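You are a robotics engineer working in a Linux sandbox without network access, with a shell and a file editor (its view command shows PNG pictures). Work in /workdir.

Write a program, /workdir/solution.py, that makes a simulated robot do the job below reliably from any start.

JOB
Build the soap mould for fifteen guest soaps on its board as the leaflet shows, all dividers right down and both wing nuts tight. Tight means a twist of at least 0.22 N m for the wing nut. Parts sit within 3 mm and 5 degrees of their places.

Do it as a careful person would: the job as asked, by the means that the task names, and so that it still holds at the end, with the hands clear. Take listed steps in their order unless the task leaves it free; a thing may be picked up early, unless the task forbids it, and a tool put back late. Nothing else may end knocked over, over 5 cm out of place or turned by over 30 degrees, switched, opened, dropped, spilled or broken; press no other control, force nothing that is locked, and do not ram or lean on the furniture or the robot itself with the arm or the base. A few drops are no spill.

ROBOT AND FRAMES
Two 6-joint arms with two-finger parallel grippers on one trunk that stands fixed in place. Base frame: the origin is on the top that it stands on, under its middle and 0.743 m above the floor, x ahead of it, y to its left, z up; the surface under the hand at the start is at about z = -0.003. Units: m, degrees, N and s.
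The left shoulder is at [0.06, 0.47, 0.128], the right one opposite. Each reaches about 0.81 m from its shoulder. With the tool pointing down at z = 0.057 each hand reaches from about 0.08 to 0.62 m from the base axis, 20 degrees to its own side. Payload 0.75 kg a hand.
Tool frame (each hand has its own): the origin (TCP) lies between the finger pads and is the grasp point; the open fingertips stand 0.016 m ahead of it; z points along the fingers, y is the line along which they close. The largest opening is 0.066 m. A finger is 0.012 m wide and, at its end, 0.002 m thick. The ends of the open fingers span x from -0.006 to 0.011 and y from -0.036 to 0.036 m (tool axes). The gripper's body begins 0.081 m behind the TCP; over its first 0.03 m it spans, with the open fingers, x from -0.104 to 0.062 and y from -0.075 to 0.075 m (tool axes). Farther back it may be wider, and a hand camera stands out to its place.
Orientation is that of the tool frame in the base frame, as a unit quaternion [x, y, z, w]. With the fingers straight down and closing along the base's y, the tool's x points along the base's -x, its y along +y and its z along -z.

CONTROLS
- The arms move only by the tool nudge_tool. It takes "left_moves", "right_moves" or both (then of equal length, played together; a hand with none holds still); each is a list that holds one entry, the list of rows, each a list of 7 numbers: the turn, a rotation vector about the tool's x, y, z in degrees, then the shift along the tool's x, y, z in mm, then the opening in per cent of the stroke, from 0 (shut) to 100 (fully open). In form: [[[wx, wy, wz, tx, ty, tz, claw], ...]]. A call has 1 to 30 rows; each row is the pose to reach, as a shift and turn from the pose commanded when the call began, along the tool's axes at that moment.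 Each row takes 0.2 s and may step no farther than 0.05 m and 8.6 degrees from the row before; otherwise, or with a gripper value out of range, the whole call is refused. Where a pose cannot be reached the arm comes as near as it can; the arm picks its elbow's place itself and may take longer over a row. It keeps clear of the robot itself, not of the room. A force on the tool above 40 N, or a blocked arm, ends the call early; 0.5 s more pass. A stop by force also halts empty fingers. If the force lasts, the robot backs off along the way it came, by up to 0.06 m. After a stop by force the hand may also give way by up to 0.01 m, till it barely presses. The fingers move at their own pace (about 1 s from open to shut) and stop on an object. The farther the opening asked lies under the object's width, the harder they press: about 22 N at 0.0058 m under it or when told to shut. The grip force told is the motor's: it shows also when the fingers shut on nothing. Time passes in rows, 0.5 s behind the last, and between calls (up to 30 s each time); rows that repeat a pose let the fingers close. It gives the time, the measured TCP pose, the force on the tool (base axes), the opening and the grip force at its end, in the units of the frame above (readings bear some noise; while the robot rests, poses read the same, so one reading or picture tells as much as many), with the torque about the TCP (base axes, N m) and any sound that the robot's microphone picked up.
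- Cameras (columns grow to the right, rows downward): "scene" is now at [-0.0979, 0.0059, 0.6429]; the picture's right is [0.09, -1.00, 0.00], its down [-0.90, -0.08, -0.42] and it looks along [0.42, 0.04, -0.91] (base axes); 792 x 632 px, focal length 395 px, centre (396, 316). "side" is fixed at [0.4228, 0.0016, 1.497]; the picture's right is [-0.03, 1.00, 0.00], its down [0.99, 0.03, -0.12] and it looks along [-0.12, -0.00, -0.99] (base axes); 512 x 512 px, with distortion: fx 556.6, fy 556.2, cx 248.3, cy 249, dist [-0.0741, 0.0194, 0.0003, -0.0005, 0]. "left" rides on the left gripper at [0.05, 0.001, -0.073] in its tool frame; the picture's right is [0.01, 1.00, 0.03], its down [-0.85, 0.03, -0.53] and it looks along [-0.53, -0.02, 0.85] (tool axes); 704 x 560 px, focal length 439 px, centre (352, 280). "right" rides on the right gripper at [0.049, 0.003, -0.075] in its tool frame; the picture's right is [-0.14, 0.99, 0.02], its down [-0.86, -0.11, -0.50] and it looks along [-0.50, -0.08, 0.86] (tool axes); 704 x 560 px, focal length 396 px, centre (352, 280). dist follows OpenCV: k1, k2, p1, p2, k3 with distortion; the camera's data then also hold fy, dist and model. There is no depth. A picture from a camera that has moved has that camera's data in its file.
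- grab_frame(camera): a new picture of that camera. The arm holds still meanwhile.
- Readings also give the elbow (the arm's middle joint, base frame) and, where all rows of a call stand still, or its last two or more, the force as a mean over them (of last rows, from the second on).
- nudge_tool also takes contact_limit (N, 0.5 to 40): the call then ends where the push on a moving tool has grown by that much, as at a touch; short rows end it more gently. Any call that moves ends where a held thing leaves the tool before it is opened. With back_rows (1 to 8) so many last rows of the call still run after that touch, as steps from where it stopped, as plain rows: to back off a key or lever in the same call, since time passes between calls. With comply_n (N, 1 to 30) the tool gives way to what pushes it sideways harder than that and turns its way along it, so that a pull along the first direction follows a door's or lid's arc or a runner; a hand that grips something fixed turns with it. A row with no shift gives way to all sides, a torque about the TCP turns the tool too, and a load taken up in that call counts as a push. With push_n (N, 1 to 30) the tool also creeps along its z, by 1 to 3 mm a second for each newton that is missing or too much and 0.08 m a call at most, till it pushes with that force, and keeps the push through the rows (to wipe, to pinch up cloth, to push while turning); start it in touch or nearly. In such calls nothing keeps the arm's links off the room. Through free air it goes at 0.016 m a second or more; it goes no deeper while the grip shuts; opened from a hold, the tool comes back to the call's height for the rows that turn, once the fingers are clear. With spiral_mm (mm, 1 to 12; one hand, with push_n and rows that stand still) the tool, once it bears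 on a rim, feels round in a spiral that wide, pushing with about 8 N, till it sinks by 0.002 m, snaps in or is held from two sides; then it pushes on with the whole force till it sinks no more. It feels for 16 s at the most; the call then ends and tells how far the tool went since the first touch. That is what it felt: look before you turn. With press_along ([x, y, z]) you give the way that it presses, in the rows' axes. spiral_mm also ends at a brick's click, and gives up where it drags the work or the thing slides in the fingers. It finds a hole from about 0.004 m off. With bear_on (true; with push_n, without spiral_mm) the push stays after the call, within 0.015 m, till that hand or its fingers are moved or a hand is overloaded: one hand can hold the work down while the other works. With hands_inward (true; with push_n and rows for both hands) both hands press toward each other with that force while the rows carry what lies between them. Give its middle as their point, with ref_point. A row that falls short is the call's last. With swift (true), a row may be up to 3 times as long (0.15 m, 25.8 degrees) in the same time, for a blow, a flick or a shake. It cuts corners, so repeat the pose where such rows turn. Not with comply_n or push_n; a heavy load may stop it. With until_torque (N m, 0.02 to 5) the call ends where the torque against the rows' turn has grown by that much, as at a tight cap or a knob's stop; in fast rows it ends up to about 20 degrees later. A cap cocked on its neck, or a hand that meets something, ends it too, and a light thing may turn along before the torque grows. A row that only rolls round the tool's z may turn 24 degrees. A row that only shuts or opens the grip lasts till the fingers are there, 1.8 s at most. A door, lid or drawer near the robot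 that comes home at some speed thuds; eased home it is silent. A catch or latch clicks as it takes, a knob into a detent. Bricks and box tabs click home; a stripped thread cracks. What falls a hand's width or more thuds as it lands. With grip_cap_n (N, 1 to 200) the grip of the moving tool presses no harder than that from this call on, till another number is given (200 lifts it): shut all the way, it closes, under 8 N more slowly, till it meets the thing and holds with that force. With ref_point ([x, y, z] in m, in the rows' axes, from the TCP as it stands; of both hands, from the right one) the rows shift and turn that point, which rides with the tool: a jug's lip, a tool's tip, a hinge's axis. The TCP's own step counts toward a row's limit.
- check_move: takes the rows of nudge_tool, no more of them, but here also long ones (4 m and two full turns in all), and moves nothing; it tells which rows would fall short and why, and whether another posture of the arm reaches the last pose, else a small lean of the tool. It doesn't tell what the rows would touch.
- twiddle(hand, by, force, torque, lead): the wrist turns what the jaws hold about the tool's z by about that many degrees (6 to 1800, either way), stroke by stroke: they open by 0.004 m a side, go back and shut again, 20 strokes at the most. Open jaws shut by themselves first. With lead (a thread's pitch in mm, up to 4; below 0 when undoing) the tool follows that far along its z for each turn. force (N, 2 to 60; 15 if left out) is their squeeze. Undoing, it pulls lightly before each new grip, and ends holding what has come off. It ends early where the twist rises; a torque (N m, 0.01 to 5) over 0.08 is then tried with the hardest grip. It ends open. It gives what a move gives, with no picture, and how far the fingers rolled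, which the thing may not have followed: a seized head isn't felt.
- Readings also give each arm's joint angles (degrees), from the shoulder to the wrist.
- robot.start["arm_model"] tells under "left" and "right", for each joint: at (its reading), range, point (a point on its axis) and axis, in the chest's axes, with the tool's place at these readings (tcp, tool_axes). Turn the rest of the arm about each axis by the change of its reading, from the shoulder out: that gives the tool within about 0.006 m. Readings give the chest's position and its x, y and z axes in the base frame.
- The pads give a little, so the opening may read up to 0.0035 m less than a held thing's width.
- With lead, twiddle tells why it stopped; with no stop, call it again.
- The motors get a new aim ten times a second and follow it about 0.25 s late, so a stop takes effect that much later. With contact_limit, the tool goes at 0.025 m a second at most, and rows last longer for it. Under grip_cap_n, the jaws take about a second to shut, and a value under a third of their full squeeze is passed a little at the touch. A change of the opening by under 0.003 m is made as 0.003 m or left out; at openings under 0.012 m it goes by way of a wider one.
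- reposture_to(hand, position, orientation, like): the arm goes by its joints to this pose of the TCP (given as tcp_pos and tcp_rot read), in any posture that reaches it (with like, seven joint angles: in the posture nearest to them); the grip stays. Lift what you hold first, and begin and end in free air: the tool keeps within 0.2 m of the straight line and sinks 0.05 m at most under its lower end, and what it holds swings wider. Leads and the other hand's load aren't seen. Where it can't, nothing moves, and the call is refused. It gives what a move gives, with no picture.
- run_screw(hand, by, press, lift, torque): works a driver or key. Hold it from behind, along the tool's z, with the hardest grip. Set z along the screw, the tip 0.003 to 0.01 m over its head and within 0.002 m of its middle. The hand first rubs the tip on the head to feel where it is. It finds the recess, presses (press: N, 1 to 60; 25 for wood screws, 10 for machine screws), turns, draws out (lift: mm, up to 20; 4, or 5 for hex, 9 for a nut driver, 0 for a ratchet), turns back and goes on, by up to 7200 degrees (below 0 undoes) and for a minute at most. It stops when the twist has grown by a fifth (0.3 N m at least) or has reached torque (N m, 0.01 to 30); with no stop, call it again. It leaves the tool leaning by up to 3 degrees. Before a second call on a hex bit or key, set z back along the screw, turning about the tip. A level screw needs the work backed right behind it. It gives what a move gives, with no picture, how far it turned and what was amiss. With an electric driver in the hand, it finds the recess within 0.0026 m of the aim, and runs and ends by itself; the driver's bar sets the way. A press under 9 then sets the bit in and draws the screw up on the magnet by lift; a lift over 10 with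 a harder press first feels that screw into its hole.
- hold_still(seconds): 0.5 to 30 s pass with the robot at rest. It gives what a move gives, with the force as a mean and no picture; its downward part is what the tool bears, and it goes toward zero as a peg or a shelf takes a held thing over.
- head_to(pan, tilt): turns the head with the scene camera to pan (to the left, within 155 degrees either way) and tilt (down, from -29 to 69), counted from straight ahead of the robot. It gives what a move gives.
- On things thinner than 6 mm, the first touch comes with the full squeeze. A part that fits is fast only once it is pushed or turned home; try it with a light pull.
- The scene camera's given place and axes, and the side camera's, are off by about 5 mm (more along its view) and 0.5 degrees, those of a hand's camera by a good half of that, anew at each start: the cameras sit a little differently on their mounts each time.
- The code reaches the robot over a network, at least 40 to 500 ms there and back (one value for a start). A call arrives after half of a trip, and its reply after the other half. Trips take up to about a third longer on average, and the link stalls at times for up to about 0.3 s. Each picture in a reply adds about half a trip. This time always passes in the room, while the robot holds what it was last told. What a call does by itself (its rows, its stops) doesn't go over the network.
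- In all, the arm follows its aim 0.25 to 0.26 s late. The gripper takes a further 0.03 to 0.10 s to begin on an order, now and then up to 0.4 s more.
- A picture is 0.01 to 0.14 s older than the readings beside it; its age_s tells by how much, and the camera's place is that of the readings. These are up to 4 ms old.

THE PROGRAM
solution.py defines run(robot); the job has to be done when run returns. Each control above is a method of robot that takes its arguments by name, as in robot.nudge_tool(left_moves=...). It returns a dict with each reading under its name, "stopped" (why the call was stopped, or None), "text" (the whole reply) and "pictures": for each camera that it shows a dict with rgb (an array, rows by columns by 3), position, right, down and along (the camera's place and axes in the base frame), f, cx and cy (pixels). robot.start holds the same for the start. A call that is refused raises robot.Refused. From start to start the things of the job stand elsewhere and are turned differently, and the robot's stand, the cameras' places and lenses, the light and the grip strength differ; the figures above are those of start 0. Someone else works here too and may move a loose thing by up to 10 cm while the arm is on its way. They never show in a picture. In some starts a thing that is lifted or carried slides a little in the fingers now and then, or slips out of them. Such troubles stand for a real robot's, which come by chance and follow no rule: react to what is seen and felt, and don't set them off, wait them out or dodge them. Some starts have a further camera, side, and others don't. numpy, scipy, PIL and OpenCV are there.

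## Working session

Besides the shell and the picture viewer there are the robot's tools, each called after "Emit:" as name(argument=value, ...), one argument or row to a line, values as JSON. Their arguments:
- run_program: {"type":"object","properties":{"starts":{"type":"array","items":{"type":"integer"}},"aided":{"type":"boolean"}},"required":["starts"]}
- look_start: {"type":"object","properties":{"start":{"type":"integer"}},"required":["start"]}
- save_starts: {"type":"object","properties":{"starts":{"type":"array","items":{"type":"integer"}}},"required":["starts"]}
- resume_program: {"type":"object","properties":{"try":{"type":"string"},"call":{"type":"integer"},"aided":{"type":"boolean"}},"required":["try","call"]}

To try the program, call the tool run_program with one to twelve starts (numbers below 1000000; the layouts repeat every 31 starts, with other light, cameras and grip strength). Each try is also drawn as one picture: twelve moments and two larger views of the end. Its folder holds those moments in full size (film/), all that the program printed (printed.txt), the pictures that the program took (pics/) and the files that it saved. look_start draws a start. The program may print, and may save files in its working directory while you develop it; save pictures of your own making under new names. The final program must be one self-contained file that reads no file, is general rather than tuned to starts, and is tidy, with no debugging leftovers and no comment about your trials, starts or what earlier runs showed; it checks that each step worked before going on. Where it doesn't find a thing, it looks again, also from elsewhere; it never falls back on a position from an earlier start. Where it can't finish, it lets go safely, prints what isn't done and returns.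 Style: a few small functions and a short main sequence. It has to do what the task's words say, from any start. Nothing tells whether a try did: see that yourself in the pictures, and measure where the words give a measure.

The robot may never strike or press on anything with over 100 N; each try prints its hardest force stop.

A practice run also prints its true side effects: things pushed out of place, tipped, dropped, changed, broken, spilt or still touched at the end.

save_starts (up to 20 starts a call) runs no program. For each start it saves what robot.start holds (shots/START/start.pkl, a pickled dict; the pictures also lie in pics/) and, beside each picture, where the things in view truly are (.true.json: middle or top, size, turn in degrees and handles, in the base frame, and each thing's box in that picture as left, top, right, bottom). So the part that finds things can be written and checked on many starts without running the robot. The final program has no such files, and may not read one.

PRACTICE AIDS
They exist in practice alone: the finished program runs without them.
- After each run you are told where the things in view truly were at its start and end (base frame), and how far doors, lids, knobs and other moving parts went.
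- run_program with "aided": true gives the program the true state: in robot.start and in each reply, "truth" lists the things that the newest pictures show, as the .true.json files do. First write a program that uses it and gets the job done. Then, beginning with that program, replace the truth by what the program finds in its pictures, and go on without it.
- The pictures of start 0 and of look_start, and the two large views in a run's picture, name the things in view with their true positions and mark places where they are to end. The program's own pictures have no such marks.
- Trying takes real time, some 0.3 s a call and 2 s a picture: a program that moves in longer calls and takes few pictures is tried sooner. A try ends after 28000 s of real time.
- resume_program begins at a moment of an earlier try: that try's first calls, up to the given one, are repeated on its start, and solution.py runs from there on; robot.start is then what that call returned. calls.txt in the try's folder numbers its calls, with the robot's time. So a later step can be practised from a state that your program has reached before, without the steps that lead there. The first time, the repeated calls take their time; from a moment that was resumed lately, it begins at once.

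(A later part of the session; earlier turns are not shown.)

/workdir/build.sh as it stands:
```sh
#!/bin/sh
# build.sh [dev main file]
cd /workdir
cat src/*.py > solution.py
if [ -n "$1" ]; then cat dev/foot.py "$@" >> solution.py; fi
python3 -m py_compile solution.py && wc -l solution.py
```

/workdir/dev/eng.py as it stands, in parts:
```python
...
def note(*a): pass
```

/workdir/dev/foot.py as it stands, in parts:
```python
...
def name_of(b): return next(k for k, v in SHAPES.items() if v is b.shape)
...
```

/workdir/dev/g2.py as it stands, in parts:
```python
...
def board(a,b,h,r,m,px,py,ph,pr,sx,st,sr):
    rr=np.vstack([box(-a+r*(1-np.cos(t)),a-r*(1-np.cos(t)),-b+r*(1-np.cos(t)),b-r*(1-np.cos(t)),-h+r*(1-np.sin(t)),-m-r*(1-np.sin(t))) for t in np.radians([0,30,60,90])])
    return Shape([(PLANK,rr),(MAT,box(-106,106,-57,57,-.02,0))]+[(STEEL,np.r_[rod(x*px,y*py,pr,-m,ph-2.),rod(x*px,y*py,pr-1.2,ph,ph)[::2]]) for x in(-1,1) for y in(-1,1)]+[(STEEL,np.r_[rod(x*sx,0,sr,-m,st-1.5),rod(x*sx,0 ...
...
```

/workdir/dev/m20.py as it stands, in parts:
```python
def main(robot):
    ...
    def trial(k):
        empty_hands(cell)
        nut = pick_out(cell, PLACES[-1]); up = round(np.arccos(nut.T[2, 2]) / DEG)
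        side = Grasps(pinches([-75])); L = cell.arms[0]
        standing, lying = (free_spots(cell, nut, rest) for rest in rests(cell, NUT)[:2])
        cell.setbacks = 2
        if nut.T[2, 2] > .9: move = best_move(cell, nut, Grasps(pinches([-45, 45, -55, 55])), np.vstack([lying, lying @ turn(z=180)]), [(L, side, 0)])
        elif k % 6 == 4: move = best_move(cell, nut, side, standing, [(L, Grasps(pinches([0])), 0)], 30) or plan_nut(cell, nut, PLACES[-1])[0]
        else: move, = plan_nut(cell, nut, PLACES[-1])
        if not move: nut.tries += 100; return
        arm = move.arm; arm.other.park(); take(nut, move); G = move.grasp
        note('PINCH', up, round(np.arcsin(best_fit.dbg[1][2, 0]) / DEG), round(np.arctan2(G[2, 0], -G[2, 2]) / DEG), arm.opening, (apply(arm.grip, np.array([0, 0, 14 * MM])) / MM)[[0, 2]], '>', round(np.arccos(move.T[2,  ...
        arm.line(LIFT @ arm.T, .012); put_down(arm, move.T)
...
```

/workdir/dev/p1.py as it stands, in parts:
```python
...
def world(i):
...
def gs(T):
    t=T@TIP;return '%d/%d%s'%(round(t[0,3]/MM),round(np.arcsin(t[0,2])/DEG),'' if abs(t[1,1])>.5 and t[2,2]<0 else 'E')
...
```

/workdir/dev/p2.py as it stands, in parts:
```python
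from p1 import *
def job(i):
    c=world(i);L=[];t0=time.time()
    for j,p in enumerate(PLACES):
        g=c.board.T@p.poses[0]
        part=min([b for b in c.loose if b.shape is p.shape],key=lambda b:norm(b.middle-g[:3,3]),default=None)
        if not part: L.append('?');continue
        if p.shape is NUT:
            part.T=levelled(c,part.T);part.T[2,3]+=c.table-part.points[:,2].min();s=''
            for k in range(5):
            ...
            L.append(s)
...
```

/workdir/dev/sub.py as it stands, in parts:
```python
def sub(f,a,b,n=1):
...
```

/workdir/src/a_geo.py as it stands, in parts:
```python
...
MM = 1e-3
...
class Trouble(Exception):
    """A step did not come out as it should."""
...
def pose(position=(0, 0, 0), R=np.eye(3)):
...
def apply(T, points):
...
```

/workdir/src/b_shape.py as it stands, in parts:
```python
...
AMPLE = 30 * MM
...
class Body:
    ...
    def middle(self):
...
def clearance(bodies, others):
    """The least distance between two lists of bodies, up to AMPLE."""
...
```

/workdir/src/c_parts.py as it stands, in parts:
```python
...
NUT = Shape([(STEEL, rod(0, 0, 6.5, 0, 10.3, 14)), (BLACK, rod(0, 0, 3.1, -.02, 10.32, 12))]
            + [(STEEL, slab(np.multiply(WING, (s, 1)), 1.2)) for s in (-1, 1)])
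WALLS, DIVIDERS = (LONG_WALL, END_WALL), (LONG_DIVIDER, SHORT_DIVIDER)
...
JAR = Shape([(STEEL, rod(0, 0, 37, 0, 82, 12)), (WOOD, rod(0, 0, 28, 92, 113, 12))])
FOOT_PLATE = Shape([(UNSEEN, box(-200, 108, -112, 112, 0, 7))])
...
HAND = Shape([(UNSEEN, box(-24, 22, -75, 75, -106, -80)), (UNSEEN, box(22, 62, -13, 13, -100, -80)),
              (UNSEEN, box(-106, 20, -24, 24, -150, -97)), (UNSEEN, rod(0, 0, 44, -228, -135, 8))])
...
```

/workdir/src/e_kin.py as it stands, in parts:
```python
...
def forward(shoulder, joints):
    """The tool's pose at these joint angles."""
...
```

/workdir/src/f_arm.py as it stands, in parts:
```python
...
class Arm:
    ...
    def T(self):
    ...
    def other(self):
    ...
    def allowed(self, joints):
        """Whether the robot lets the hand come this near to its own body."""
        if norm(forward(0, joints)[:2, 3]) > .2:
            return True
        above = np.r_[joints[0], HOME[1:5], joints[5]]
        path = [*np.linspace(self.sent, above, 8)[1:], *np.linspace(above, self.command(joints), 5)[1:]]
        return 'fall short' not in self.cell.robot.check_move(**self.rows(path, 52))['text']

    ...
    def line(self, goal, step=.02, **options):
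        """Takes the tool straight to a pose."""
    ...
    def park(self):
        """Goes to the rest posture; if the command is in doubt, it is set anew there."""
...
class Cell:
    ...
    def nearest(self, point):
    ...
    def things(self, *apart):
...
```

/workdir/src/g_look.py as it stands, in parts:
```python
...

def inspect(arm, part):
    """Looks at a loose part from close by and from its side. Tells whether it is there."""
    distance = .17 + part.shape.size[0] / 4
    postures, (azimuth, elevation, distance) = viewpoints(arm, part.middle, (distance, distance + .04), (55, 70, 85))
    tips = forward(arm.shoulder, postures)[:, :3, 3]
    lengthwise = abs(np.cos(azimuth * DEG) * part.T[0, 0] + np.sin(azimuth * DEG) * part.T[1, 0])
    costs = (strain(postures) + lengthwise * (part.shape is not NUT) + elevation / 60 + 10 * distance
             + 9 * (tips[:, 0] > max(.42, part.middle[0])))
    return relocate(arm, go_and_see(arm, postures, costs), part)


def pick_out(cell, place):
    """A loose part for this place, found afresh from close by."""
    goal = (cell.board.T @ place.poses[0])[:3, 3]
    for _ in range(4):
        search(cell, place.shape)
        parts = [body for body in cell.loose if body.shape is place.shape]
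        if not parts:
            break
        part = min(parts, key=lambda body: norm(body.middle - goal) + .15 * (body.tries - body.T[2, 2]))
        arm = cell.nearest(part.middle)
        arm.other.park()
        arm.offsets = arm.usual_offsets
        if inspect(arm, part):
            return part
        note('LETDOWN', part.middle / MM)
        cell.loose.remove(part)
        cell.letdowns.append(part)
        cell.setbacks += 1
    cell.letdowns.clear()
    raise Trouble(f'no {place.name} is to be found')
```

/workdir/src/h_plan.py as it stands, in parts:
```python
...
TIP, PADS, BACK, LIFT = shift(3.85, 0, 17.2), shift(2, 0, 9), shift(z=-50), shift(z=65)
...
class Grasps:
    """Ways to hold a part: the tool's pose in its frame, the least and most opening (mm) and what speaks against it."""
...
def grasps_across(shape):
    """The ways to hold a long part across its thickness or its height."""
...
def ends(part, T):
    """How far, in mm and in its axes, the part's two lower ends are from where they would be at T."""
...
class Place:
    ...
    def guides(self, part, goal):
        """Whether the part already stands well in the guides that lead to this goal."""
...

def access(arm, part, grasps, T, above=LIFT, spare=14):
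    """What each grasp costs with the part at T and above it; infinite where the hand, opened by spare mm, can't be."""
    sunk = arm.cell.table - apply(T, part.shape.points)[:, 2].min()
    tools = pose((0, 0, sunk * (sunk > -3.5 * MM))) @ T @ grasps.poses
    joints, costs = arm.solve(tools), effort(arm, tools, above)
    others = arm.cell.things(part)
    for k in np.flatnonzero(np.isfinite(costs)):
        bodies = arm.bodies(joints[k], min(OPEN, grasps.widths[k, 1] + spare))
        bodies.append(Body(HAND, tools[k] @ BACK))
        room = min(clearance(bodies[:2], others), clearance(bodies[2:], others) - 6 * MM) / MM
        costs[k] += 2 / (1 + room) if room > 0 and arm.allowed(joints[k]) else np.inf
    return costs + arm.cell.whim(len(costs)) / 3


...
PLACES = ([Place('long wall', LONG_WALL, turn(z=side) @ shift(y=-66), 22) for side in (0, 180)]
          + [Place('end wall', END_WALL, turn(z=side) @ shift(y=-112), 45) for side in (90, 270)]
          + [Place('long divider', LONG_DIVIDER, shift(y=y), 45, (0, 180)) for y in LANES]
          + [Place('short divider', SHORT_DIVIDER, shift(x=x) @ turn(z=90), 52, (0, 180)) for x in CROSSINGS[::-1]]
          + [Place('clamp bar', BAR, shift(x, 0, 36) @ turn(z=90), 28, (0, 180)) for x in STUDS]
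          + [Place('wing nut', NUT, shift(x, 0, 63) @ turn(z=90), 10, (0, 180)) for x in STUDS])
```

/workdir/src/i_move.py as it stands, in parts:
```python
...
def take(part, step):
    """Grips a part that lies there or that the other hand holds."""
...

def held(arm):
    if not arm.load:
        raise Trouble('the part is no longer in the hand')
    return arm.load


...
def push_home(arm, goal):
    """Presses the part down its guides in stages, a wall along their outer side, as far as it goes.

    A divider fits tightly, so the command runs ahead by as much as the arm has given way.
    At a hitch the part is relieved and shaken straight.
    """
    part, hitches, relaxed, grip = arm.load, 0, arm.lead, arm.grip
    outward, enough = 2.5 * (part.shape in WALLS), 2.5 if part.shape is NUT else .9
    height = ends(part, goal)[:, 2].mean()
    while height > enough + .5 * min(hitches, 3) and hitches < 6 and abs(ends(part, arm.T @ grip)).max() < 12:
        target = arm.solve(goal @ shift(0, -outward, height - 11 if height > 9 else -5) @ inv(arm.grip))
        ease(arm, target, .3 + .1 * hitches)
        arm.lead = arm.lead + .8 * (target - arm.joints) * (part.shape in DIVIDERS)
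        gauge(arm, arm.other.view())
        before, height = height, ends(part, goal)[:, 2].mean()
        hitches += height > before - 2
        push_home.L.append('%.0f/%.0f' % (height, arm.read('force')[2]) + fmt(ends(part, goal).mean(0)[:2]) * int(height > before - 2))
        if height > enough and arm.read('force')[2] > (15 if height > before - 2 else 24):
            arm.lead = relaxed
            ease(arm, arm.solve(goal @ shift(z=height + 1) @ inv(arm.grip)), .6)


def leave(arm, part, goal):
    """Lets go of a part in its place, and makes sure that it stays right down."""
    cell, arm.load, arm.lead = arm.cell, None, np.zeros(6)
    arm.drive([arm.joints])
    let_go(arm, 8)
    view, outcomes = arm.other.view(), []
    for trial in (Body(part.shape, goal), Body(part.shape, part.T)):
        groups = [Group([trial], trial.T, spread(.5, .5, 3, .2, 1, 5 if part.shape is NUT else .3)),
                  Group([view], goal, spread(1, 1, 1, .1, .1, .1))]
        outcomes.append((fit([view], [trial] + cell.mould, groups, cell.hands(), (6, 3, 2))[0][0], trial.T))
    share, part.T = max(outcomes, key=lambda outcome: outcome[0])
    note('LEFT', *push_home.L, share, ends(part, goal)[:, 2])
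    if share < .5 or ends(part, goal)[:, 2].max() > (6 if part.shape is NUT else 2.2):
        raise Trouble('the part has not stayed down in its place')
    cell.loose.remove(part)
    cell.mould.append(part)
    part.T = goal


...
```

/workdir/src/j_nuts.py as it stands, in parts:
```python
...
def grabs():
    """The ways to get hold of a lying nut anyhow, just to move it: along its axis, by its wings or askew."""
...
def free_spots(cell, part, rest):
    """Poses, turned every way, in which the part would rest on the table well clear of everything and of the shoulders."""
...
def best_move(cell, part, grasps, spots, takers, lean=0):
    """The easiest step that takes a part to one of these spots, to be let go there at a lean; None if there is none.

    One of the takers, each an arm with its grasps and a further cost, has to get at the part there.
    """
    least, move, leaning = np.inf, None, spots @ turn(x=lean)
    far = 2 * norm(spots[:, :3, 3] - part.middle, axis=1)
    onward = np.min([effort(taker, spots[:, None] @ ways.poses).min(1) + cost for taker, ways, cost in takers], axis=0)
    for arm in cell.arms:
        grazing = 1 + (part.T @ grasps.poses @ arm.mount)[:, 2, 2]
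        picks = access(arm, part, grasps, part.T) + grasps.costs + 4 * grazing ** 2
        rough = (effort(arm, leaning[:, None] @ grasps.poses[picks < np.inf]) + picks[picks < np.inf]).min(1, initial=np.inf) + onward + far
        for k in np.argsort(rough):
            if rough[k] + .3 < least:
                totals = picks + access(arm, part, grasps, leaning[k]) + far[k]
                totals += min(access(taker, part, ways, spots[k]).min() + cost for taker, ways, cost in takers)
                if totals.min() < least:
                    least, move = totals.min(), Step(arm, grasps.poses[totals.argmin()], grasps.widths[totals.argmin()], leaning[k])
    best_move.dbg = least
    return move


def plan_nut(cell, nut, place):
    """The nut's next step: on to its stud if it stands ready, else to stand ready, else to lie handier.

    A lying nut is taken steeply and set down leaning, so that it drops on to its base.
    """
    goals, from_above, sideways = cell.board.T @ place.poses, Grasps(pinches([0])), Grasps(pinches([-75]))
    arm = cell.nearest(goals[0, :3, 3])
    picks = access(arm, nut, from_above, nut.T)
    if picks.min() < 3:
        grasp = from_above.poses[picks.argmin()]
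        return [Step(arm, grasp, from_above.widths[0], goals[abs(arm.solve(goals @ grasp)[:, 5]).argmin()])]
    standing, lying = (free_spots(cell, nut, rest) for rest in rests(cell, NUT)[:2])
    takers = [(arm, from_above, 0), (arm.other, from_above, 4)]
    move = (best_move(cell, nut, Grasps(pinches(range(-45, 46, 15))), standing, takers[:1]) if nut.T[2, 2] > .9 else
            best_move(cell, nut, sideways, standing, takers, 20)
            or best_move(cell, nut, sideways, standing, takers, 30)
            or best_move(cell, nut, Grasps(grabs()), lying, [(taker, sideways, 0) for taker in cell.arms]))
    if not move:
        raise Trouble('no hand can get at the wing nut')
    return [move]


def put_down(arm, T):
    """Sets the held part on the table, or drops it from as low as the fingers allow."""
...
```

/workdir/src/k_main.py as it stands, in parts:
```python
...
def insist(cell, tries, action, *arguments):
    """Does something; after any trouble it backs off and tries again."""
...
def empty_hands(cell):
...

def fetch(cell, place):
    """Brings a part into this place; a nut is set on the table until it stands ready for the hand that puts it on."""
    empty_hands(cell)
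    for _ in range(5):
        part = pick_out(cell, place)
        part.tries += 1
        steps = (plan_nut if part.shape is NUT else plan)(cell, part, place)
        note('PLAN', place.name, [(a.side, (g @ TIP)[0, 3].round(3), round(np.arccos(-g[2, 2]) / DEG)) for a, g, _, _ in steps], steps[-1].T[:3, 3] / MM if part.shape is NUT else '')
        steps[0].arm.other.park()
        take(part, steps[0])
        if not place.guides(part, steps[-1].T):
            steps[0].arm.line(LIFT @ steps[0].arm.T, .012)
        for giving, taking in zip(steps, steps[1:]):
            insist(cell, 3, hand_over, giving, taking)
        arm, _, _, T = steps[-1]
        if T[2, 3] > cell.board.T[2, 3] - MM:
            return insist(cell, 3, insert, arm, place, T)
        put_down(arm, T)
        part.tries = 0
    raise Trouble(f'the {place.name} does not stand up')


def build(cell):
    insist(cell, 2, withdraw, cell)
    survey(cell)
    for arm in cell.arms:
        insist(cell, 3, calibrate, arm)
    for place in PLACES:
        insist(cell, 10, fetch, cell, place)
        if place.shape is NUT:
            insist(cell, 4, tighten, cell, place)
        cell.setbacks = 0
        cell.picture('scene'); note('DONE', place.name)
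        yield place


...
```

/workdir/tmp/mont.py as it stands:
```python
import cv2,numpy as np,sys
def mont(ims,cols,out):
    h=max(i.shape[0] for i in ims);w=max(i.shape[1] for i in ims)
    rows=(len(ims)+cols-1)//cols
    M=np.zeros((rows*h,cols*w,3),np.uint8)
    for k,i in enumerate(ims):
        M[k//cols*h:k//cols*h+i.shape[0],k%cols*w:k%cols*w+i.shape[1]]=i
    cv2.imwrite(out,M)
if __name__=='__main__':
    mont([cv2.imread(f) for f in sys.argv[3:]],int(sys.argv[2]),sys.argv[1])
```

```bash
cd /workdir/dev && python3 - <<'E'
from sub import *
sub('f_arm','''        if norm(forward(0, joints)[:2, 3]) > .2:
            return True
''','''        corners = apply(forward(self.shoulder, joints), np.vstack([[0, 0, 0], *HAND.corners]))[:, :2]
        if min(norm(corners, axis=1).min(), norm(corners - self.shoulder[:2], axis=1).min()) > .17:
            return True
''')
sub('h_plan','''def access(arm, part, grasps, T, above=LIFT, spare=14):
    """What each grasp costs with the part at T and above it; infinite where the hand, opened by spare mm, can't be."""
''','''def access(arm, part, grasps, T, above=LIFT, spare=14, others=None):
    """What each grasp costs with the part at T and above it; infinite where the hand, opened by spare mm, can't be.

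    The arms' thin foot plates count as table, on which the fingertips may come to rest.
    """
''')
sub('h_plan','    others = arm.cell.things(part)\n','    others = [body for body in others or arm.cell.things(part) if body.shape is not FOOT_PLATE]\n')
sub('j_nuts','far = 2 * norm','far = 4 * norm')
sub('j_nuts','(arm.other, from_above, 4)','(arm.other, from_above, .5)')
sub('i_move','2.5 if part.shape is NUT else .9','2.5 if part.shape is NUT else .3 if part.shape in DIVIDERS else .9')
sub('i_move','''    if share < .5 or ends(part, goal)[:, 2].max() > (6 if part.shape is NUT else 2.2):''','''    proud = 6 if part.shape is NUT else min(2.2, .6 + .4 * part.tries) if part.shape in DIVIDERS else 2.2
    if share < .5 or ends(part, goal)[:, 2].max() > proud:''')
E
cat > p3.py <<'E'
from p1 import *
def job(i):
    c=world(i);L=[]
    W=[Body(p.shape,c.board.T@p.poses[0]) for p in PLACES[:2]]
    for part in c.loose:
        if part.shape not in DIVIDERS and clearance([part],[c.board])<AMPLE:
            G=Grasps(grabs() if part.shape is NUT else grasps_across(part.shape))
            x=[min((access(a,part,G,part.T,spare=s,others=c.fixtures+c.mould+W)+G.costs).min() for a in c.arms) for s in (14,24)]
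            if x[1]>2: L.append('%s %.1f %.1f'%(name_of(part),*x))
    return '%d: '%i+' '.join(L)+' | ' if L else ''
print(''.join(Pool(2).imap(job,range(31))))
E
python3 p3.py; sed -i 's/^Arm.allowed=.*/Arm.allowed=lambda s,j: norm(forward(0,j)[:2,3])>.12 and norm(forward(s.shoulder,j)[:2,3])>.15/' p1.py; python3 p2.py | sed -E 's/\([0-3]\)//g; s/ t[0-9] / /g'
```

```text
12: END_WALL inf inf | 18: LONG_WALL inf inf | 22: END_WALL inf inf | 
0: L-75L0 L-75 | 1: L-75L0 L-75 | 2: L105gL-75L0 L-75 | 3: L-75L15  | 4: L-75L0 L75 | 5: NONE L-75 | 6: L-75L0 L-75 | 7: L78gL-75L0 L-75 | 8: L105gL-75L0 L-75 t14 | 9: L15gL-75 L-75L0 | 10: L-75L0 L-75 | 11: L-75L0 L-75 | 12: L-75L0 L15gL-75 t10 | 13: L-75L15 L-75 | 14: L-75L0 L-75 | 15: L-75L0 L-75 | 16: L-75L15 L-75 | 17: L-75L0 L-75 | 18: L-75L0 L-75 | 19: L-75L0 L-75 | 20: L-75L15 L75(4) t10 | 21: L105gL-75L0 L105gL-75 t17 | 22: L-75L0 L75 | 23: L-75(4)L0 L-75 | 24: NONE L-75 | 25: L-75L0 L-75 | 26: L-75L0 L-75 | 27: NONE L-75 | 28: L0 L-75 | 29: L-75L0 L-75 | 30: L-75L15 L-75 t10
```

```bash
cd /workdir/dev && python3 - <<'E'
from p1 import *
for i in range(31):
    c=world(i)
    for b in c.loose:
        if norm(b.middle[:2])<.19: print(i,name_of(b),(b.middle[:2]/MM).round(),end='; ')
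E
python3 - <<'E'
from sub import *
sub('k_main','def fetch(','''def hemmed_in(cell, part, grasps):
    """Whether the long walls, once they stand on the board, would keep the fingers from a loose part."""
    others = cell.mould + [Body(place.shape, cell.board.T @ place.poses[0]) for place in PLACES[:2]]
    return (clearance([part], cell.mould) < AMPLE
            and np.min([access(arm, part, grasps, part.T, spare=24, others=others) + grasps.costs for arm in cell.arms]) > 4)


def make_room(cell, part):
    """Moves a part that lies too near the board to a free spot."""
    grasps = Grasps(grabs() if part.shape is NUT else grasps_across(part.shape))
    if not hemmed_in(cell, part, grasps):
        return
    if not inspect(cell, part):
        raise Trouble('the part beside the board is not there')
    plain = Grasps(way for way in zip(grasps.poses, grasps.widths, grasps.costs) if way[2] < 1.1 and (part.T @ way[0])[2, 2] < -.5)
    move = best_move(cell, part, plain, free_spots(cell, part, pose((0, 0, part.T[2, 3]), part.T)), [(arm, plain, 0) for arm in cell.arms])
    note('ROOM', move and (move.arm.side, move.T[:3, 3] / MM))
    if move:
        pick_up(part, move)
        put_down(move.arm, move.T)


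def fetch(''')
sub('k_main','''        steps[0].arm.other.park()
        take(part, steps[0])
        if not place.guides(part, steps[-1].T):
            steps[0].arm.line(LIFT @ steps[0].arm.T, .012)
''','''        pick_up(part, steps[0], not place.guides(part, steps[-1].T))
''')
sub('i_move','def held(','''def pick_up(part, step, lift=True):
    step.arm.other.park()
    take(part, step)
    if lift:
        step.arm.line(LIFT @ step.arm.T, .012)


def held(''')
sub('k_main','''    for place in PLACES:
        insist(cell, 10''','''    for part in cell.loose:
        if part.shape not in (*DIVIDERS, JAR):
            with suppress(Trouble):
                insist(cell, 2, make_room, cell, part)
    for place in PLACES:
        insist(cell, 10''')
sub('k_main','''    grasps = Grasps(grabs() if''','''    empty_hands(cell)
    grasps = Grasps(grabs() if''')
sub('g_look','''def inspect(arm, part):
    """Looks at a loose part from close by and from its side. Tells whether it is there."""
    distance = .17 + part.shape.size[0] / 4
''','''def inspect(cell, part):
    """Looks at a loose part from close by and from its side. Tells whether it is there."""
    arm, distance = cell.nearest(part.middle), .17 + part.shape.size[0] / 4
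    arm.other.park()
    arm.offsets = arm.usual_offsets
''')
sub('g_look','''        arm = cell.nearest(part.middle)
        arm.other.park()
        arm.offsets = arm.usual_offsets
        if inspect(arm, part):''','''        if inspect(cell, part):''')
E
cat > p4.py <<'E'
from p1 import *
import eng
eng.inspect=lambda c,p:True;eng.pick_up=lambda p,m:print(name_of(p),p.middle/MM,m.arm.side,gs(m.grasp),m.T[:3,3]/MM,round(best_move.dbg,1));eng.put_down=lambda *a:0
def job(i):
    c=world(i);t0=time.time()
    for p in c.loose:
        if p.shape not in DIVIDERS: make_room(c,p)
    print(i,round(time.time()-t0))
Pool(2).map(job,[12,18,22])
E
echo; python3 p4.py
```

```text
3 END_WALL [134. -65.]; 4 LONG_WALL [129. 102.]; 5 NUT [86. 54.]; 16 END_WALL [138. -55.]; 18 LONG_WALL [183. -31.]; 18 END_WALL [  61. -179.]; 20 LONG_WALL [ 34. 158.]; 23 END_WALL [123.  79.]; 24 NUT [77. 82.]; 27 NUT [91. 97.]; 
LONG_WALL [183. -31.  15.] left 0/0 [360.   360.    -7.51] 2.3
18 3
END_WALL [425. -60.  16.] right 0/15 [ 200.  -120.    -6.5] 1.6
22 3
END_WALL [418.  86.  15.] left 0/0 [200.   40.   -7.5] 1.5
12 3
```

```bash
cd /workdir && ./build.sh dev/m0.py && rm -rf src_bak2 && cp -r src src_bak2 && cat > dev/tb.sh <<'E'
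#!/bin/bash
# tb.sh 036 : troubles per start
for d in /workdir/runs/$1*; do echo -n "== ${d#*start} "; grep -E "TROUBLE|LETDOWN|ROOM|Error" $d/notes.txt | grep -v "no longer in the hand" | sed 's/TROUBLE //; s/stopped in row [0-9]* //' | cut -c1-62 | awk '{k=$4$5$6$7; if (k==p) next; p=k; print}' | tr '\n' ';'; echo; done
E
chmod +x dev/tb.sh; df -h /workdir | tail -1
```

```text
1738 solution.py
/dev/vda        252G  5.9G   76G   8% /
```

Emit:
run_program(
  starts=[39,43,45,46,47,48,49,51,53,54,55,58],
  aided=true,
)

```text
start 39: the program ran to its end; ended at 3165 s after 2809 calls; force stops 0; side effects: none; picture: runs/037_start39/film.png
truly, at the start (base frame, m): long wall middle [0.294, 0.273, 0.015], turned 13.0 degrees; end wall middle [0.441, 0.117, 0.015], turned -139.0 degrees; long wall middle [0.346, 0.348, 0.015], turned -176.0 degrees; end wall middle [0.462, -0.081, 0.015], turned 46.0 degrees; long divider middle [0.351, -0.163, 0.023], turned 8.0 degrees; long divider middle [0.356, -0.199, 0.023], turned 8.0 degrees; short divider middle [0.361, -0.235, 0.023], turned 8.0 degrees; short divider middle [0.371, -0.27, 0.023], turned 9.0 degrees; short divider middle [0.372, -0.306, 0.023], turned 8.0 degrees; short divider middle [0.377, -0.342, 0.023], turned 8.0 degrees; clamp bar middle [0.373, 0.412, 0.003], turned -69.0 degrees; clamp bar middle [0.297, 0.485, 0.003], turned -89.0 degrees; wing nut middle [0.098, 0.346, -0.001], turned 50.0 degrees; wing nut middle [0.25, 0.406, -0.001], turned 42.0 degrees; leaflet middle [0.625, 0.103, 0.125], turned -82.0 degrees; cornflower jar middle [0.669, -0.292, 0.049], turned -126.0 degrees
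truly, at the end (base frame, m): long wall middle [0.36, 0.065, 0.031], turned -82.0 degrees; end wall middle [0.279, 0.167, 0.031], turned 8.0 degrees; long wall middle [0.229, 0.047, 0.031], turned 98.0 degrees; end wall middle [0.311, -0.055, 0.031], turned -172.0 degrees; long divider middle [0.314, 0.059, 0.035], turned 98.0 degrees; long divider middle [0.276, 0.054, 0.034], turned 98.0 degrees; short divider middle [0.286, 0.12, 0.035], turned 8.0 degrees; short divider middle [0.292, 0.077, 0.035], turned 8.0 degrees; short divider middle [0.298, 0.035, 0.035], turned -172.0 degrees; short divider middle [0.304, -0.008, 0.035], turned -172.0 degrees; clamp bar middle [0.312, -0.069, 0.055], turned -82.0 degrees; clamp bar middle [0.277, 0.182, 0.055], turned 98.0 degrees; wing nut middle [0.313, -0.07, 0.076], turned -34.0 degrees; wing nut middle [0.277, 0.181, 0.076], turned -47.0 degrees
The mould is built and both wing nuts are tight.

start 43: the program ran to its end; ended at 841 s after 733 calls; force stops 0; side effects: none; picture: runs/037_start43/film.png
truly, at the start (base frame, m): long wall middle [0.304, 0.228, 0.015], turned 12.0 degrees; end wall middle [0.418, 0.086, 0.015], turned 97.0 degrees; long wall middle [0.325, 0.297, 0.015], turned 7.0 degrees; end wall middle [0.482, -0.096, 0.015], turned 71.0 degrees; long divider middle [0.384, -0.204, 0.023], turned 8.0 degrees; long divider middle [0.389, -0.24, 0.023], turned 8.0 degrees; short divider middle [0.394, -0.275, 0.023], turned 8.0 degrees; short divider middle [0.399, -0.311, 0.023], turned 8.0 degrees; short divider middle [0.405, -0.346, 0.023], turned 8.0 degrees; short divider middle [0.41, -0.382, 0.023], turned 8.0 degrees; clamp bar middle [0.303, 0.354,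 0.003], turned -85.0 degrees; clamp bar middle [0.322, 0.472, 0.003], turned 61.0 degrees; wing nut middle [0.059, 0.241, 0.0], turned -13.0 degrees; wing nut middle [0.069, 0.338, 0.0], turned 102.0 degrees; leaflet middle [0.684, -0.012, 0.125], turned -81.0 degrees
truly, at the end (base frame, m): long wall middle [0.391, 0.025, 0.031], turned -82.0 degrees; end wall middle [0.418, 0.086, 0.015], turned 97.0 degrees; long wall middle [0.261, 0.006, 0.031], turned 99.0 degrees; end wall middle [0.309, 0.126, 0.031], turned 8.0 degrees; long divider middle [0.384, -0.204, 0.023], turned 8.0 degrees; long divider middle [0.389, -0.24, 0.023], turned 8.0 degrees; short divider middle [0.394, -0.275, 0.023], turned 8.0 degrees; short divider middle [0.399, -0.311, 0.023], turned 8.0 degrees; short divider middle [0.405, -0.346, 0.023], turned 8.0 degrees; short divider middle [0.41, -0.382, 0.023], turned 8.0 degrees; clamp bar middle [0.303, 0.354, 0.003], turned -85.0 degrees; clamp bar middle [0.322, 0.472, 0.003], turned 61.0 degrees; wing nut middle [0.059, 0.241, 0.0], turned -13.0 degrees; wing nut middle [0.069, 0.338, 0.0], turned 102.0 degrees
Given up: no hand can bring the end wall to its place.
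Not done: end wall, long divider, long divider, short divider, short divider, short divider, short divider, clamp bar, clamp bar, wing nut, wing nut

start 45: the program ran to its end; ended at 3133 s after 2103 calls; force stops 0; side effects: none; picture: runs/037_start45/film.png
truly, at the start (base frame, m): long wall middle [0.319, 0.161, 0.017], turned -10.0 degrees; end wall middle [0.508, 0.075, 0.017], turned 93.0 degrees; long wall middle [0.411, 0.245, 0.017], turned -7.0 degrees; end wall middle [0.484, -0.16, 0.017], turned -84.0 degrees; long divider middle [0.341, -0.265, 0.024], turned -2.0 degrees; long divider middle [0.34, -0.301, 0.024], turned -2.0 degrees; short divider middle [0.338, -0.337, 0.024], turned -2.0 degrees; short divider middle [0.337, -0.373, 0.024], turned -2.0 degrees; short divider middle [0.328, -0.409, 0.024], turned -3.0 degrees; short divider middle [0.334, -0.445, 0.024], turned -2.0 degrees; clamp bar middle [0.358, 0.477, 0.005], turned -74.0 degrees; clamp bar middle [0.479, 0.37, 0.005], turned -87.0 degrees; wing nut middle [0.216, 0.278, 0.001], turned 103.0 degrees; wing nut middle [0.176, 0.358, 0.001], turned -32.0 degrees; leaflet middle [0.646, -0.066, 0.127], turned -85.0 degrees; cornflower jar middle [0.652, -0.421, 0.051], turned -68.0 degrees
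truly, at the end (base frame, m): long wall middle [0.392, -0.041, 0.033], turned -92.0 degrees; end wall middle [0.331, 0.074, 0.033], turned -2.0 degrees; long wall middle [0.26, -0.036, 0.033], turned 87.0 degrees; end wall middle [0.321, -0.151, 0.033], turned 178.0 degrees; long divider middle [0.345, -0.039, 0.036], turned 87.0 degrees; long divider middle [0.306, -0.037, 0.036], turned -93.0 degrees; short divider middle [0.329, 0.027, 0.036], turned 177.0 degrees; short divider middle [0.327, -0.016, 0.036], turned -3.0 degrees; short divider middle [0.325, -0.059, 0.036], turned 177.0 degrees; short divider middle [0.323, -0.102, 0.036], turned -3.0 degrees; clamp bar middle [0.332, 0.088, 0.057], turned 87.0 degrees; clamp bar middle [0.321, -0.167, 0.057], turned -93.0 degrees; wing nut middle [0.32, -0.166, 0.077], turned 139.0 degrees; wing nut middle [0.331, 0.088, 0.077], turned 141.0 degrees; cornflower jar middle [0.652, -0.421, 0.051], turned -68.0 degrees
The mould is built and both wing nuts are tight.

start 46: the program ran to its end; ended at 343 s after 392 calls; force stops 0; side effects: none; picture: runs/037_start46/film.png
truly, at the start (base frame, m): long wall middle [0.366, 0.243, 0.016], turned -19.0 degrees; end wall middle [0.267, 0.405, 0.016], turned 45.0 degrees; long wall middle [0.183, 0.414, 0.016], turned -90.0 degrees; end wall middle [0.44, -0.088, 0.016], turned 53.0 degrees; long divider middle [0.336, -0.172, 0.024], turned -3.0 degrees; long divider middle [0.334, -0.208, 0.024], turned -3.0 degrees; short divider middle [0.332, -0.244, 0.024], turned -3.0 degrees; short divider middle [0.317, -0.279, 0.024], turned -4.0 degrees; short divider middle [0.327, -0.316, 0.024], turned -3.0 degrees; short divider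 middle [0.325, -0.352, 0.024], turned -3.0 degrees; clamp bar middle [0.453, 0.38, 0.004], turned 65.0 degrees; clamp bar middle [0.506, 0.52, 0.004], turned 82.0 degrees; wing nut middle [0.326, 0.398, 0.001], turned 129.0 degrees; wing nut middle [0.249, 0.528, 0.001], turned -177.0 degrees; cornflower jar middle [0.599, -0.382, 0.05], turned -106.0 degrees; soap flake jar middle [0.682, -0.5, 0.05], turned -146.0 degrees
truly, at the end (base frame, m): long wall middle [0.366, 0.243, 0.016], turned -19.0 degrees; end wall middle [0.267, 0.405, 0.016], turned 45.0 degrees; long wall middle [0.183, 0.414, 0.016], turned -90.0 degrees; end wall middle [0.44, -0.088, 0.016], turned 53.0 degrees; long divider middle [0.336, -0.172, 0.024], turned -3.0 degrees; long divider middle [0.334, -0.208, 0.024], turned -3.0 degrees; short divider middle [0.332, -0.244, 0.024], turned -3.0 degrees; short divider middle [0.317, -0.279, 0.024], turned -4.0 degrees; short divider middle [0.327, -0.316, 0.024], turned -3.0 degrees; short divider middle [0.325, -0.352, 0.024], turned -3.0 degrees; clamp bar middle [0.453, 0.38, 0.004], turned 65.0 degrees; clamp bar middle [0.506, 0.52, 0.004], turned 82.0 degrees; wing nut middle [0.326, 0.398, 0.001], turned 129.0 degrees; wing nut middle [0.249, 0.528, 0.001], turned -177.0 degrees; cornflower jar middle [0.599, -0.382, 0.05], turned -106.0 degrees
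Given up: no hand can bring the long wall to its place.
Not done: long wall, long wall, end wall, end wall, long divider, long divider, short divider, short divider, short divider, short divider, clamp bar, clamp bar, wing nut, wing nut

start 47: the program ran to its end; ended at 2091 s after 3325 calls; force stops 0; side effects: none; picture: runs/037_start47/film.png
truly, at the start (base frame, m): long wall middle [0.206, 0.14, 0.013], turned -150.0 degrees; end wall middle [0.138, -0.055, 0.013], turned 74.0 degrees; long wall middle [0.297, 0.27, 0.013], turned 26.0 degrees; end wall middle [0.391, -0.011, 0.013], turned 97.0 degrees; long divider middle [0.339, -0.261, 0.021], turned 13.0 degrees; long divider middle [0.347, -0.296, 0.021], turned 13.0 degrees; short divider middle [0.355, -0.331, 0.021], turned 13.0 degrees; short divider middle [0.363, -0.367, 0.021], turned 13.0 degrees; short divider middle [0.37, -0.402, 0.021], turned 13.0 degrees; short divider middle [0.378, -0.437, 0.021], turned 13.0 degrees; clamp bar middle [0.284, 0.337, 0.001], turned -74.0 degrees; clamp bar middle [0.07, 0.351, 0.001], turned -88.0 degrees; wing nut middle [0.076, 0.219, -0.002], turned 60.0 degrees; wing nut middle [0.222, 0.496, -0.002], turned -28.0 degrees; leaflet middle [0.605, 0.009, 0.123], turned -77.0 degrees
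truly, at the end (base frame, m): long wall middle [0.33, -0.033, 0.029], turned -77.0 degrees; end wall middle [0.24, 0.062, 0.029], turned 12.0 degrees; long wall middle [0.201, -0.061, 0.029], turned 103.0 degrees; end wall middle [0.291, -0.156, 0.029], turned -168.0 degrees; long divider middle [0.284, -0.042, 0.033], turned 103.0 degrees; long divider middle [0.246, -0.051, 0.033], turned -77.0 degrees; short divider middle [0.251, 0.016, 0.033], turned 13.0 degrees; short divider middle [0.261, -0.026, 0.033], turned 13.0 degrees; short divider middle [0.27, -0.068, 0.033], turned -167.0 degrees; short divider middle [0.28, -0.109, 0.033], turned 13.0 degrees; clamp bar middle [0.294, -0.17, 0.053], turned -78.0 degrees; clamp bar middle [0.07, 0.351, 0.001], turned -88.0 degrees; wing nut middle [0.076, 0.219, -0.002], turned 60.0 degrees; wing nut middle [0.222, 0.496, -0.002], turned -28.0 degrees
Given up: no hand can bring the clamp bar to its place.
Not done: clamp bar, wing nut, wing nut

start 48: the program ran to its end; ended at 3316 s after 2823 calls; force stops 0; side effects: none; picture: runs/037_start48/film.png
truly, at the start (base frame, m): long wall middle [0.37, 0.193, 0.014], turned -5.0 degrees; end wall middle [0.427, 0.085, 0.014], turned -122.0 degrees; long wall middle [0.415, 0.255, 0.014], turned -2.0 degrees; end wall middle [0.465, -0.095, 0.014], turned -39.0 degrees; long divider middle [0.324, -0.249, 0.022], turned 1.0 degrees; long divider middle [0.324, -0.285, 0.022], turned 1.0 degrees; short divider middle [0.325, -0.321, 0.022], turned 1.0 degrees; short divider middle [0.325, -0.357, 0.022], turned 1.0 degrees; short divider middle [0.326, -0.393, 0.022], turned 1.0 degrees; short divider middle [0.326, -0.429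, 0.022], turned 1.0 degrees; clamp bar middle [0.284, 0.327, 0.002], turned -84.0 degrees; clamp bar middle [0.334, 0.492, 0.002], turned -161.0 degrees; wing nut middle [0.154, 0.195, -0.002], turned 145.0 degrees; wing nut middle [0.232, 0.379, -0.002], turned 20.0 degrees; leaflet middle [0.648, -0.103, 0.124], turned -89.0 degrees; cornflower jar middle [0.653, -0.412, 0.048], turned -69.0 degrees
truly, at the end (base frame, m): long wall middle [0.363, -0.023, 0.03], turned -89.0 degrees; end wall middle [0.295, 0.088, 0.03], turned 1.0 degrees; long wall middle [0.23, -0.025, 0.03], turned 91.0 degrees; end wall middle [0.298, -0.137, 0.03], turned -179.0 degrees; long divider middle [0.316, -0.023, 0.034], turned -89.0 degrees; long divider middle [0.277, -0.024, 0.034], turned -89.0 degrees; short divider middle [0.296, 0.041, 0.034], turned 1.0 degrees; short divider middle [0.296, -0.002, 0.034], turned 1.0 degrees; short divider middle [0.297, -0.045, 0.034], turned 1.0 degrees; short divider middle [0.298, -0.088, 0.034], turned 1.0 degrees; clamp bar middle [0.299, -0.151, 0.054], turned -90.0 degrees; clamp bar middle [0.296, 0.102, 0.054], turned 92.0 degrees; wing nut middle [0.298, -0.152, 0.075], turned -28.0 degrees; wing nut middle [0.295, 0.102, 0.075], turned -52.0 degrees; cornflower jar middle [0.653, -0.412, 0.048], turned -69.0 degrees
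The mould is built and both wing nuts are tight.

start 49: the program ran to its end; ended at 3788 s after 3059 calls; force stops 0; side effects: none; picture: runs/037_start49/film.png
truly, at the start (base frame, m): long wall middle [0.183, -0.031, 0.013], turned -92.0 degrees; end wall middle [0.524, 0.189, 0.013], turned 81.0 degrees; long wall middle [0.12, 0.176, 0.013], turned -6.0 degrees; end wall middle [0.061, -0.179, 0.013], turned -169.0 degrees; long divider middle [0.293, -0.278, 0.02], turned -4.0 degrees; long divider middle [0.291, -0.314, 0.02], turned -4.0 degrees; short divider middle [0.288, -0.35, 0.02], turned -4.0 degrees; short divider middle [0.286, -0.386, 0.02], turned -4.0 degrees; short divider middle [0.283, -0.422, 0.02], turned -4.0 degrees; short divider middle [0.281, -0.458, 0.02], turned -4.0 degrees; clamp bar middle [0.399, 0.186, 0.001], turned -40.0 degrees; clamp bar middle [0.521, 0.402, 0.001], turned -69.0 degrees; wing nut middle [0.225, 0.23, -0.003], turned 100.0 degrees; wing nut middle [0.347, 0.299, -0.003], turned -73.0 degrees; cornflower jar middle [0.634, -0.447, 0.047], turned -36.0 degrees; soap flake jar middle [0.631, -0.615, 0.047], turned -165.0 degrees
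truly, at the end (base frame, m): long wall middle [0.218, -0.047, 0.029], turned 86.0 degrees; end wall middle [0.292, 0.06, 0.029], turned -4.0 degrees; long wall middle [0.35, -0.056, 0.029], turned -94.0 degrees; end wall middle [0.277, -0.163, 0.029], turned 176.0 degrees; long divider middle [0.304, -0.053, 0.032], turned 86.0 degrees; long divider middle [0.265, -0.05, 0.032], turned 86.0 degrees; short divider middle [0.289, 0.013, 0.032], turned -4.0 degrees; short divider middle [0.286, -0.03, 0.032], turned 176.0 degrees; short divider middle [0.283, -0.073, 0.032], turned -4.0 degrees; short divider middle [0.28, -0.116, 0.032], turned -4.0 degrees; clamp bar middle [0.275, -0.178, 0.053], turned -94.0 degrees; clamp bar middle [0.293, 0.074, 0.053], turned 84.0 degrees; wing nut middle [0.275, -0.179, 0.073], turned -50.0 degrees; wing nut middle [0.292, 0.075, 0.073], turned 134.0 degrees; cornflower jar middle [0.634, -0.447, 0.047], turned -36.0 degrees; soap flake jar middle [0.631, -0.615, 0.047], turned -165.0 degrees
The mould is built and both wing nuts are tight.

start 51: the program ran to its end; ended at 2630 s after 2378 calls; force stops 0; side effects: none; picture: runs/037_start51/film.png
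truly, at the start (base frame, m): long wall middle [0.353, 0.237, 0.013], turned 174.0 degrees; end wall middle [0.416, 0.143, 0.013], turned -73.0 degrees; long wall middle [0.034, 0.158, 0.013], turned 25.0 degrees; end wall middle [0.429, -0.046, 0.013], turned 52.0 degrees; long divider middle [0.311, -0.206, 0.02], turned 2.0 degrees; long divider middle [0.306, -0.242, 0.02], turned 3.0 degrees; short divider middle [0.308, -0.278, 0.02], turned 3.0 degrees; short divider middle [0.31, -0.314, 0.02], turned 3.0 degrees; short divider middle [0.312, -0.35, 0.02], turned 3.0 degrees; short divider middle [0.313, -0.386, 0.02], turned 3.0 degrees; clamp bar middle [0.398, 0.321, 0.001], turned 63.0 degrees; clamp bar middle [0.429, 0.452, 0.001], turned 95.0 degrees; wing nut middle [0.321, 0.418, -0.003], turned 125.0 degrees; wing nut middle [0.242, 0.488, -0.003], turned 93.0 degrees; leaflet middle [0.601, -0.013, 0.123], turned -89.0 degrees
truly, at the end (base frame, m): long wall middle [0.335, 0.02, 0.029], turned -87.0 degrees; end wall middle [0.264, 0.13, 0.029], turned 2.0 degrees; long wall middle [0.203, 0.015, 0.029], turned 93.0 degrees; end wall middle [0.273, -0.094, 0.029], turned -178.0 degrees; long divider middle [0.288, 0.019, 0.032], turned 93.0 degrees; long divider middle [0.249, 0.017, 0.032], turned -87.0 degrees; short divider middle [0.266, 0.083, 0.032], turned 2.0 degrees; short divider middle [0.268, 0.04, 0.032], turned -178.0 degrees; short divider middle [0.27, -0.003, 0.032], turned 2.0 degrees; short divider middle [0.271, -0.046, 0.032], turned -177.0 degrees; clamp bar middle [0.274, -0.11, 0.053], turned -88.0 degrees; clamp bar middle [0.263, 0.144, 0.053], turned -88.0 degrees; wing nut middle [0.275, -0.109, 0.074], turned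 141.0 degrees; wing nut middle [0.263, 0.144, 0.074], turned -31.0 degrees
The mould is built and both wing nuts are tight.

start 53: the program ran to its end; ended at 2884 s after 2769 calls; force stops 0; side effects: none; picture: runs/037_start53/film.png
truly, at the start (base frame, m): long wall middle [0.319, 0.212, 0.013], turned 10.0 degrees; end wall middle [0.425, -0.06, 0.013], turned -86.0 degrees; long wall middle [0.338, 0.261, 0.013], turned 5.0 degrees; end wall middle [0.46, 0.111, 0.013], turned 77.0 degrees; long divider middle [0.357, -0.238, 0.021], turned 6.0 degrees; long divider middle [0.361, -0.274, 0.021], turned 6.0 degrees; short divider middle [0.365, -0.31, 0.021], turned 6.0 degrees; short divider middle [0.369, -0.346, 0.021], turned 6.0 degrees; short divider middle [0.372, -0.381, 0.021], turned 6.0 degrees; short divider middle [0.376, -0.417, 0.021], turned 6.0 degrees; clamp bar middle [0.148, 0.178, 0.001], turned -5.0 degrees; clamp bar middle [0.323, 0.42, 0.001], turned 109.0 degrees; wing nut middle [0.273, 0.32, -0.002], turned -75.0 degrees; wing nut middle [0.217, 0.345, -0.002], turned 28.0 degrees; leaflet middle [0.625, 0.102, 0.123], turned -87.0 degrees; cornflower jar middle [0.663, -0.366, 0.047], turned -59.0 degrees
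truly, at the end (base frame, m): long wall middle [0.375, -0.011, 0.029], turned -84.0 degrees; end wall middle [0.321, -0.129, 0.029], turned -174.0 degrees; long wall middle [0.243, -0.024, 0.029], turned 96.0 degrees; end wall middle [0.297, 0.094, 0.029], turned 6.0 degrees; long divider middle [0.328, -0.015, 0.033], turned -84.0 degrees; long divider middle [0.29, -0.019, 0.033], turned 96.0 degrees; short divider middle [0.302, 0.048, 0.033], turned 6.0 degrees; short divider middle [0.307, 0.005, 0.033], turned 6.0 degrees; short divider middle [0.311, -0.038, 0.033], turned 6.0 degrees; short divider middle [0.316, -0.081, 0.033], turned 6.0 degrees; clamp bar middle [0.322, -0.143, 0.053], turned -84.0 degrees; clamp bar middle [0.296, 0.109, 0.053], turned -84.0 degrees; wing nut middle [0.322, -0.143, 0.074], turned -37.0 degrees; wing nut middle [0.296, 0.109, 0.074], turned -33.0 degrees
The mould is built and both wing nuts are tight.

start 54: the program ran to its end; ended at 5063 s after 4842 calls; force stops 0; side effects: none; picture: runs/037_start54/film.png
truly, at the start (base frame, m): long wall middle [0.392, 0.146, 0.015], turned -17.0 degrees; end wall middle [0.123, 0.079, 0.015], turned -90.0 degrees; long wall middle [0.373, 0.227, 0.015], turned -6.0 degrees; end wall middle [0.441, -0.214, 0.015], turned -76.0 degrees; long divider middle [0.275, -0.283, 0.022], turned -8.0 degrees; long divider middle [0.276, -0.318, 0.022], turned -8.0 degrees; short divider middle [0.265, -0.354, 0.022], turned -8.0 degrees; short divider middle [0.259, -0.39, 0.022], turned -8.0 degrees; short divider middle [0.254, -0.425, 0.022], turned -8.0 degrees; short divider middle [0.249, -0.461, 0.022], turned -8.0 degrees; clamp bar middle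 [0.482, 0.353, 0.003], turned 178.0 degrees; clamp bar middle [0.113, 0.328, 0.003], turned -82.0 degrees; wing nut middle [0.222, 0.171, -0.001], turned -129.0 degrees; wing nut middle [0.283, 0.337, -0.001], turned 115.0 degrees; leaflet middle [0.626, -0.1, 0.125], turned -96.0 degrees
truly, at the end (base frame, m): long wall middle [0.349, -0.066, 0.031], turned -99.0 degrees; end wall middle [0.3, 0.054, 0.031], turned -8.0 degrees; long wall middle [0.218, -0.047, 0.031], turned -99.0 degrees; end wall middle [0.267, -0.167, 0.031], turned 171.0 degrees; long divider middle [0.303, -0.059, 0.034], turned -98.0 degrees; long divider middle [0.264, -0.054, 0.034], turned 82.0 degrees; short divider middle [0.293, 0.007, 0.034], turned 172.0 degrees; short divider middle [0.287, -0.035, 0.034], turned 172.0 degrees; short divider middle [0.281, -0.078, 0.034], turned -8.0 degrees; short divider middle [0.274, -0.12, 0.034], turned 172.0 degrees; clamp bar middle [0.302, 0.069, 0.055], turned 82.0 degrees; clamp bar middle [0.264, -0.182, 0.055], turned 81.0 degrees; wing nut middle [0.159, -0.081, 0.003], turned -90.0 degrees; wing nut middle [0.265, -0.182, 0.075], turned -72.0 degrees; cornflower jar middle [0.545, -0.552, 0.049], turned -135.0 degrees; soap flake jar middle [0.589, -0.647, 0.049], turned -92.0 degrees
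Given up: no hand can get at the wing nut.
Not done: wing nut

start 55: the program ran to its end; ended at 3174 s after 2430 calls; force stops 0; side effects: none; picture: runs/037_start55/film.png
truly, at the start (base frame, m): long wall middle [0.358, 0.142, 0.013], turned 14.0 degrees; end wall middle [0.476, -0.02, 0.013], turned 69.0 degrees; long wall middle [0.331, 0.199, 0.013], turned 12.0 degrees; end wall middle [0.462, -0.165, 0.013], turned 92.0 degrees; long divider middle [0.357, -0.301, 0.02], turned 4.0 degrees; long divider middle [0.36, -0.337, 0.02], turned 4.0 degrees; short divider middle [0.372, -0.372, 0.02], turned 4.0 degrees; short divider middle [0.366, -0.408, 0.02], turned 4.0 degrees; short divider middle [0.369, -0.444, 0.02], turned 4.0 degrees; short divider middle [0.371, -0.48, 0.02], turned 4.0 degrees; clamp bar middle [0.43, 0.283, 0.001], turned -90.0 degrees; clamp bar middle [0.326, 0.396, 0.001], turned -87.0 degrees; wing nut middle [0.077, 0.082, -0.003], turned 168.0 degrees; wing nut middle [0.21, 0.275, -0.003], turned 125.0 degrees; cornflower jar middle [0.666, -0.488, 0.047], turned -103.0 degrees
truly, at the end (base frame, m): long wall middle [0.381, -0.073, 0.029], turned -86.0 degrees; end wall middle [0.306, 0.034, 0.029], turned 4.0 degrees; long wall middle [0.249, -0.083, 0.029], turned 94.0 degrees; end wall middle [0.324, -0.19, 0.029], turned -176.0 degrees; long divider middle [0.334, -0.076, 0.032], turned 95.0 degrees; long divider middle [0.295, -0.079, 0.032], turned 95.0 degrees; short divider middle [0.31, -0.013, 0.032], turned -176.0 degrees; short divider middle [0.313, -0.056, 0.032], turned -176.0 degrees; short divider middle [0.317, -0.099, 0.032], turned 5.0 degrees; short divider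 middle [0.32, -0.142, 0.032], turned 4.0 degrees; clamp bar middle [0.325, -0.204, 0.053], turned 95.0 degrees; clamp bar middle [0.305, 0.049, 0.053], turned -85.0 degrees; wing nut middle [0.325, -0.205, 0.073], turned -35.0 degrees; wing nut middle [0.305, 0.048, 0.073], turned -33.0 degrees; cornflower jar middle [0.666, -0.488, 0.047], turned -103.0 degrees
The mould is built and both wing nuts are tight.

start 58: the program ran to its end; ended at 2633 s after 3262 calls; force stops 0; side effects: none; picture: runs/037_start58/film.png
truly, at the start (base frame, m): long wall middle [0.262, 0.245, 0.022], turned 13.0 degrees; end wall middle [0.385, -0.155, 0.022], turned 4.0 degrees; long wall middle [0.299, 0.333, 0.022], turned 27.0 degrees; end wall middle [0.353, 0.12, 0.022], turned -75.0 degrees; long divider middle [0.321, -0.201, 0.03], turned 13.0 degrees; long divider middle [0.329, -0.236, 0.03], turned 13.0 degrees; short divider middle [0.337, -0.271, 0.03], turned 13.0 degrees; short divider middle [0.345, -0.307, 0.03], turned 13.0 degrees; short divider middle [0.353, -0.342, 0.03], turned 13.0 degrees; short divider middle [0.361, -0.377, 0.03], turned 13.0 degrees; clamp bar middle [0.235, 0.359, 0.01], turned -71.0 degrees; clamp bar middle [0.223, 0.413, 0.01], turned -69.0 degrees; wing nut middle [0.091, 0.097, 0.007], turned 167.0 degrees; wing nut middle [0.079, 0.256, 0.007], turned -34.0 degrees; leaflet middle [0.577, 0.086, 0.133], turned -77.0 degrees; cornflower jar middle [0.694, -0.261, 0.056], turned -66.0 degrees
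truly, at the end (base frame, m): long wall middle [0.312, 0.028, 0.038], turned -77.0 degrees; end wall middle [0.272, -0.096, 0.038], turned -167.0 degrees; long wall middle [0.183, -0.001, 0.038], turned 103.0 degrees; end wall middle [0.224, 0.123, 0.038], turned 13.0 degrees; long divider middle [0.267, 0.018, 0.042], turned 102.0 degrees; long divider middle [0.229, 0.009, 0.042], turned 102.0 degrees; short divider middle [0.234, 0.077, 0.042], turned 12.0 degrees; short divider middle [0.243, 0.034, 0.042], turned 12.0 degrees; short divider middle [0.252, -0.007, 0.043], turned 12.0 degrees; short divider middle [0.261, -0.049, 0.042], turned 12.0 degrees; clamp bar middle [0.276, -0.11, 0.062], turned 102.0 degrees; clamp bar middle [0.22, 0.137, 0.062], turned -78.0 degrees; wing nut middle [0.276, -0.111, 0.083], turned -22.0 degrees; wing nut middle [0.22, 0.137, 0.083], turned -176.0 degrees
The mould is built and both wing nuts are tight.
```

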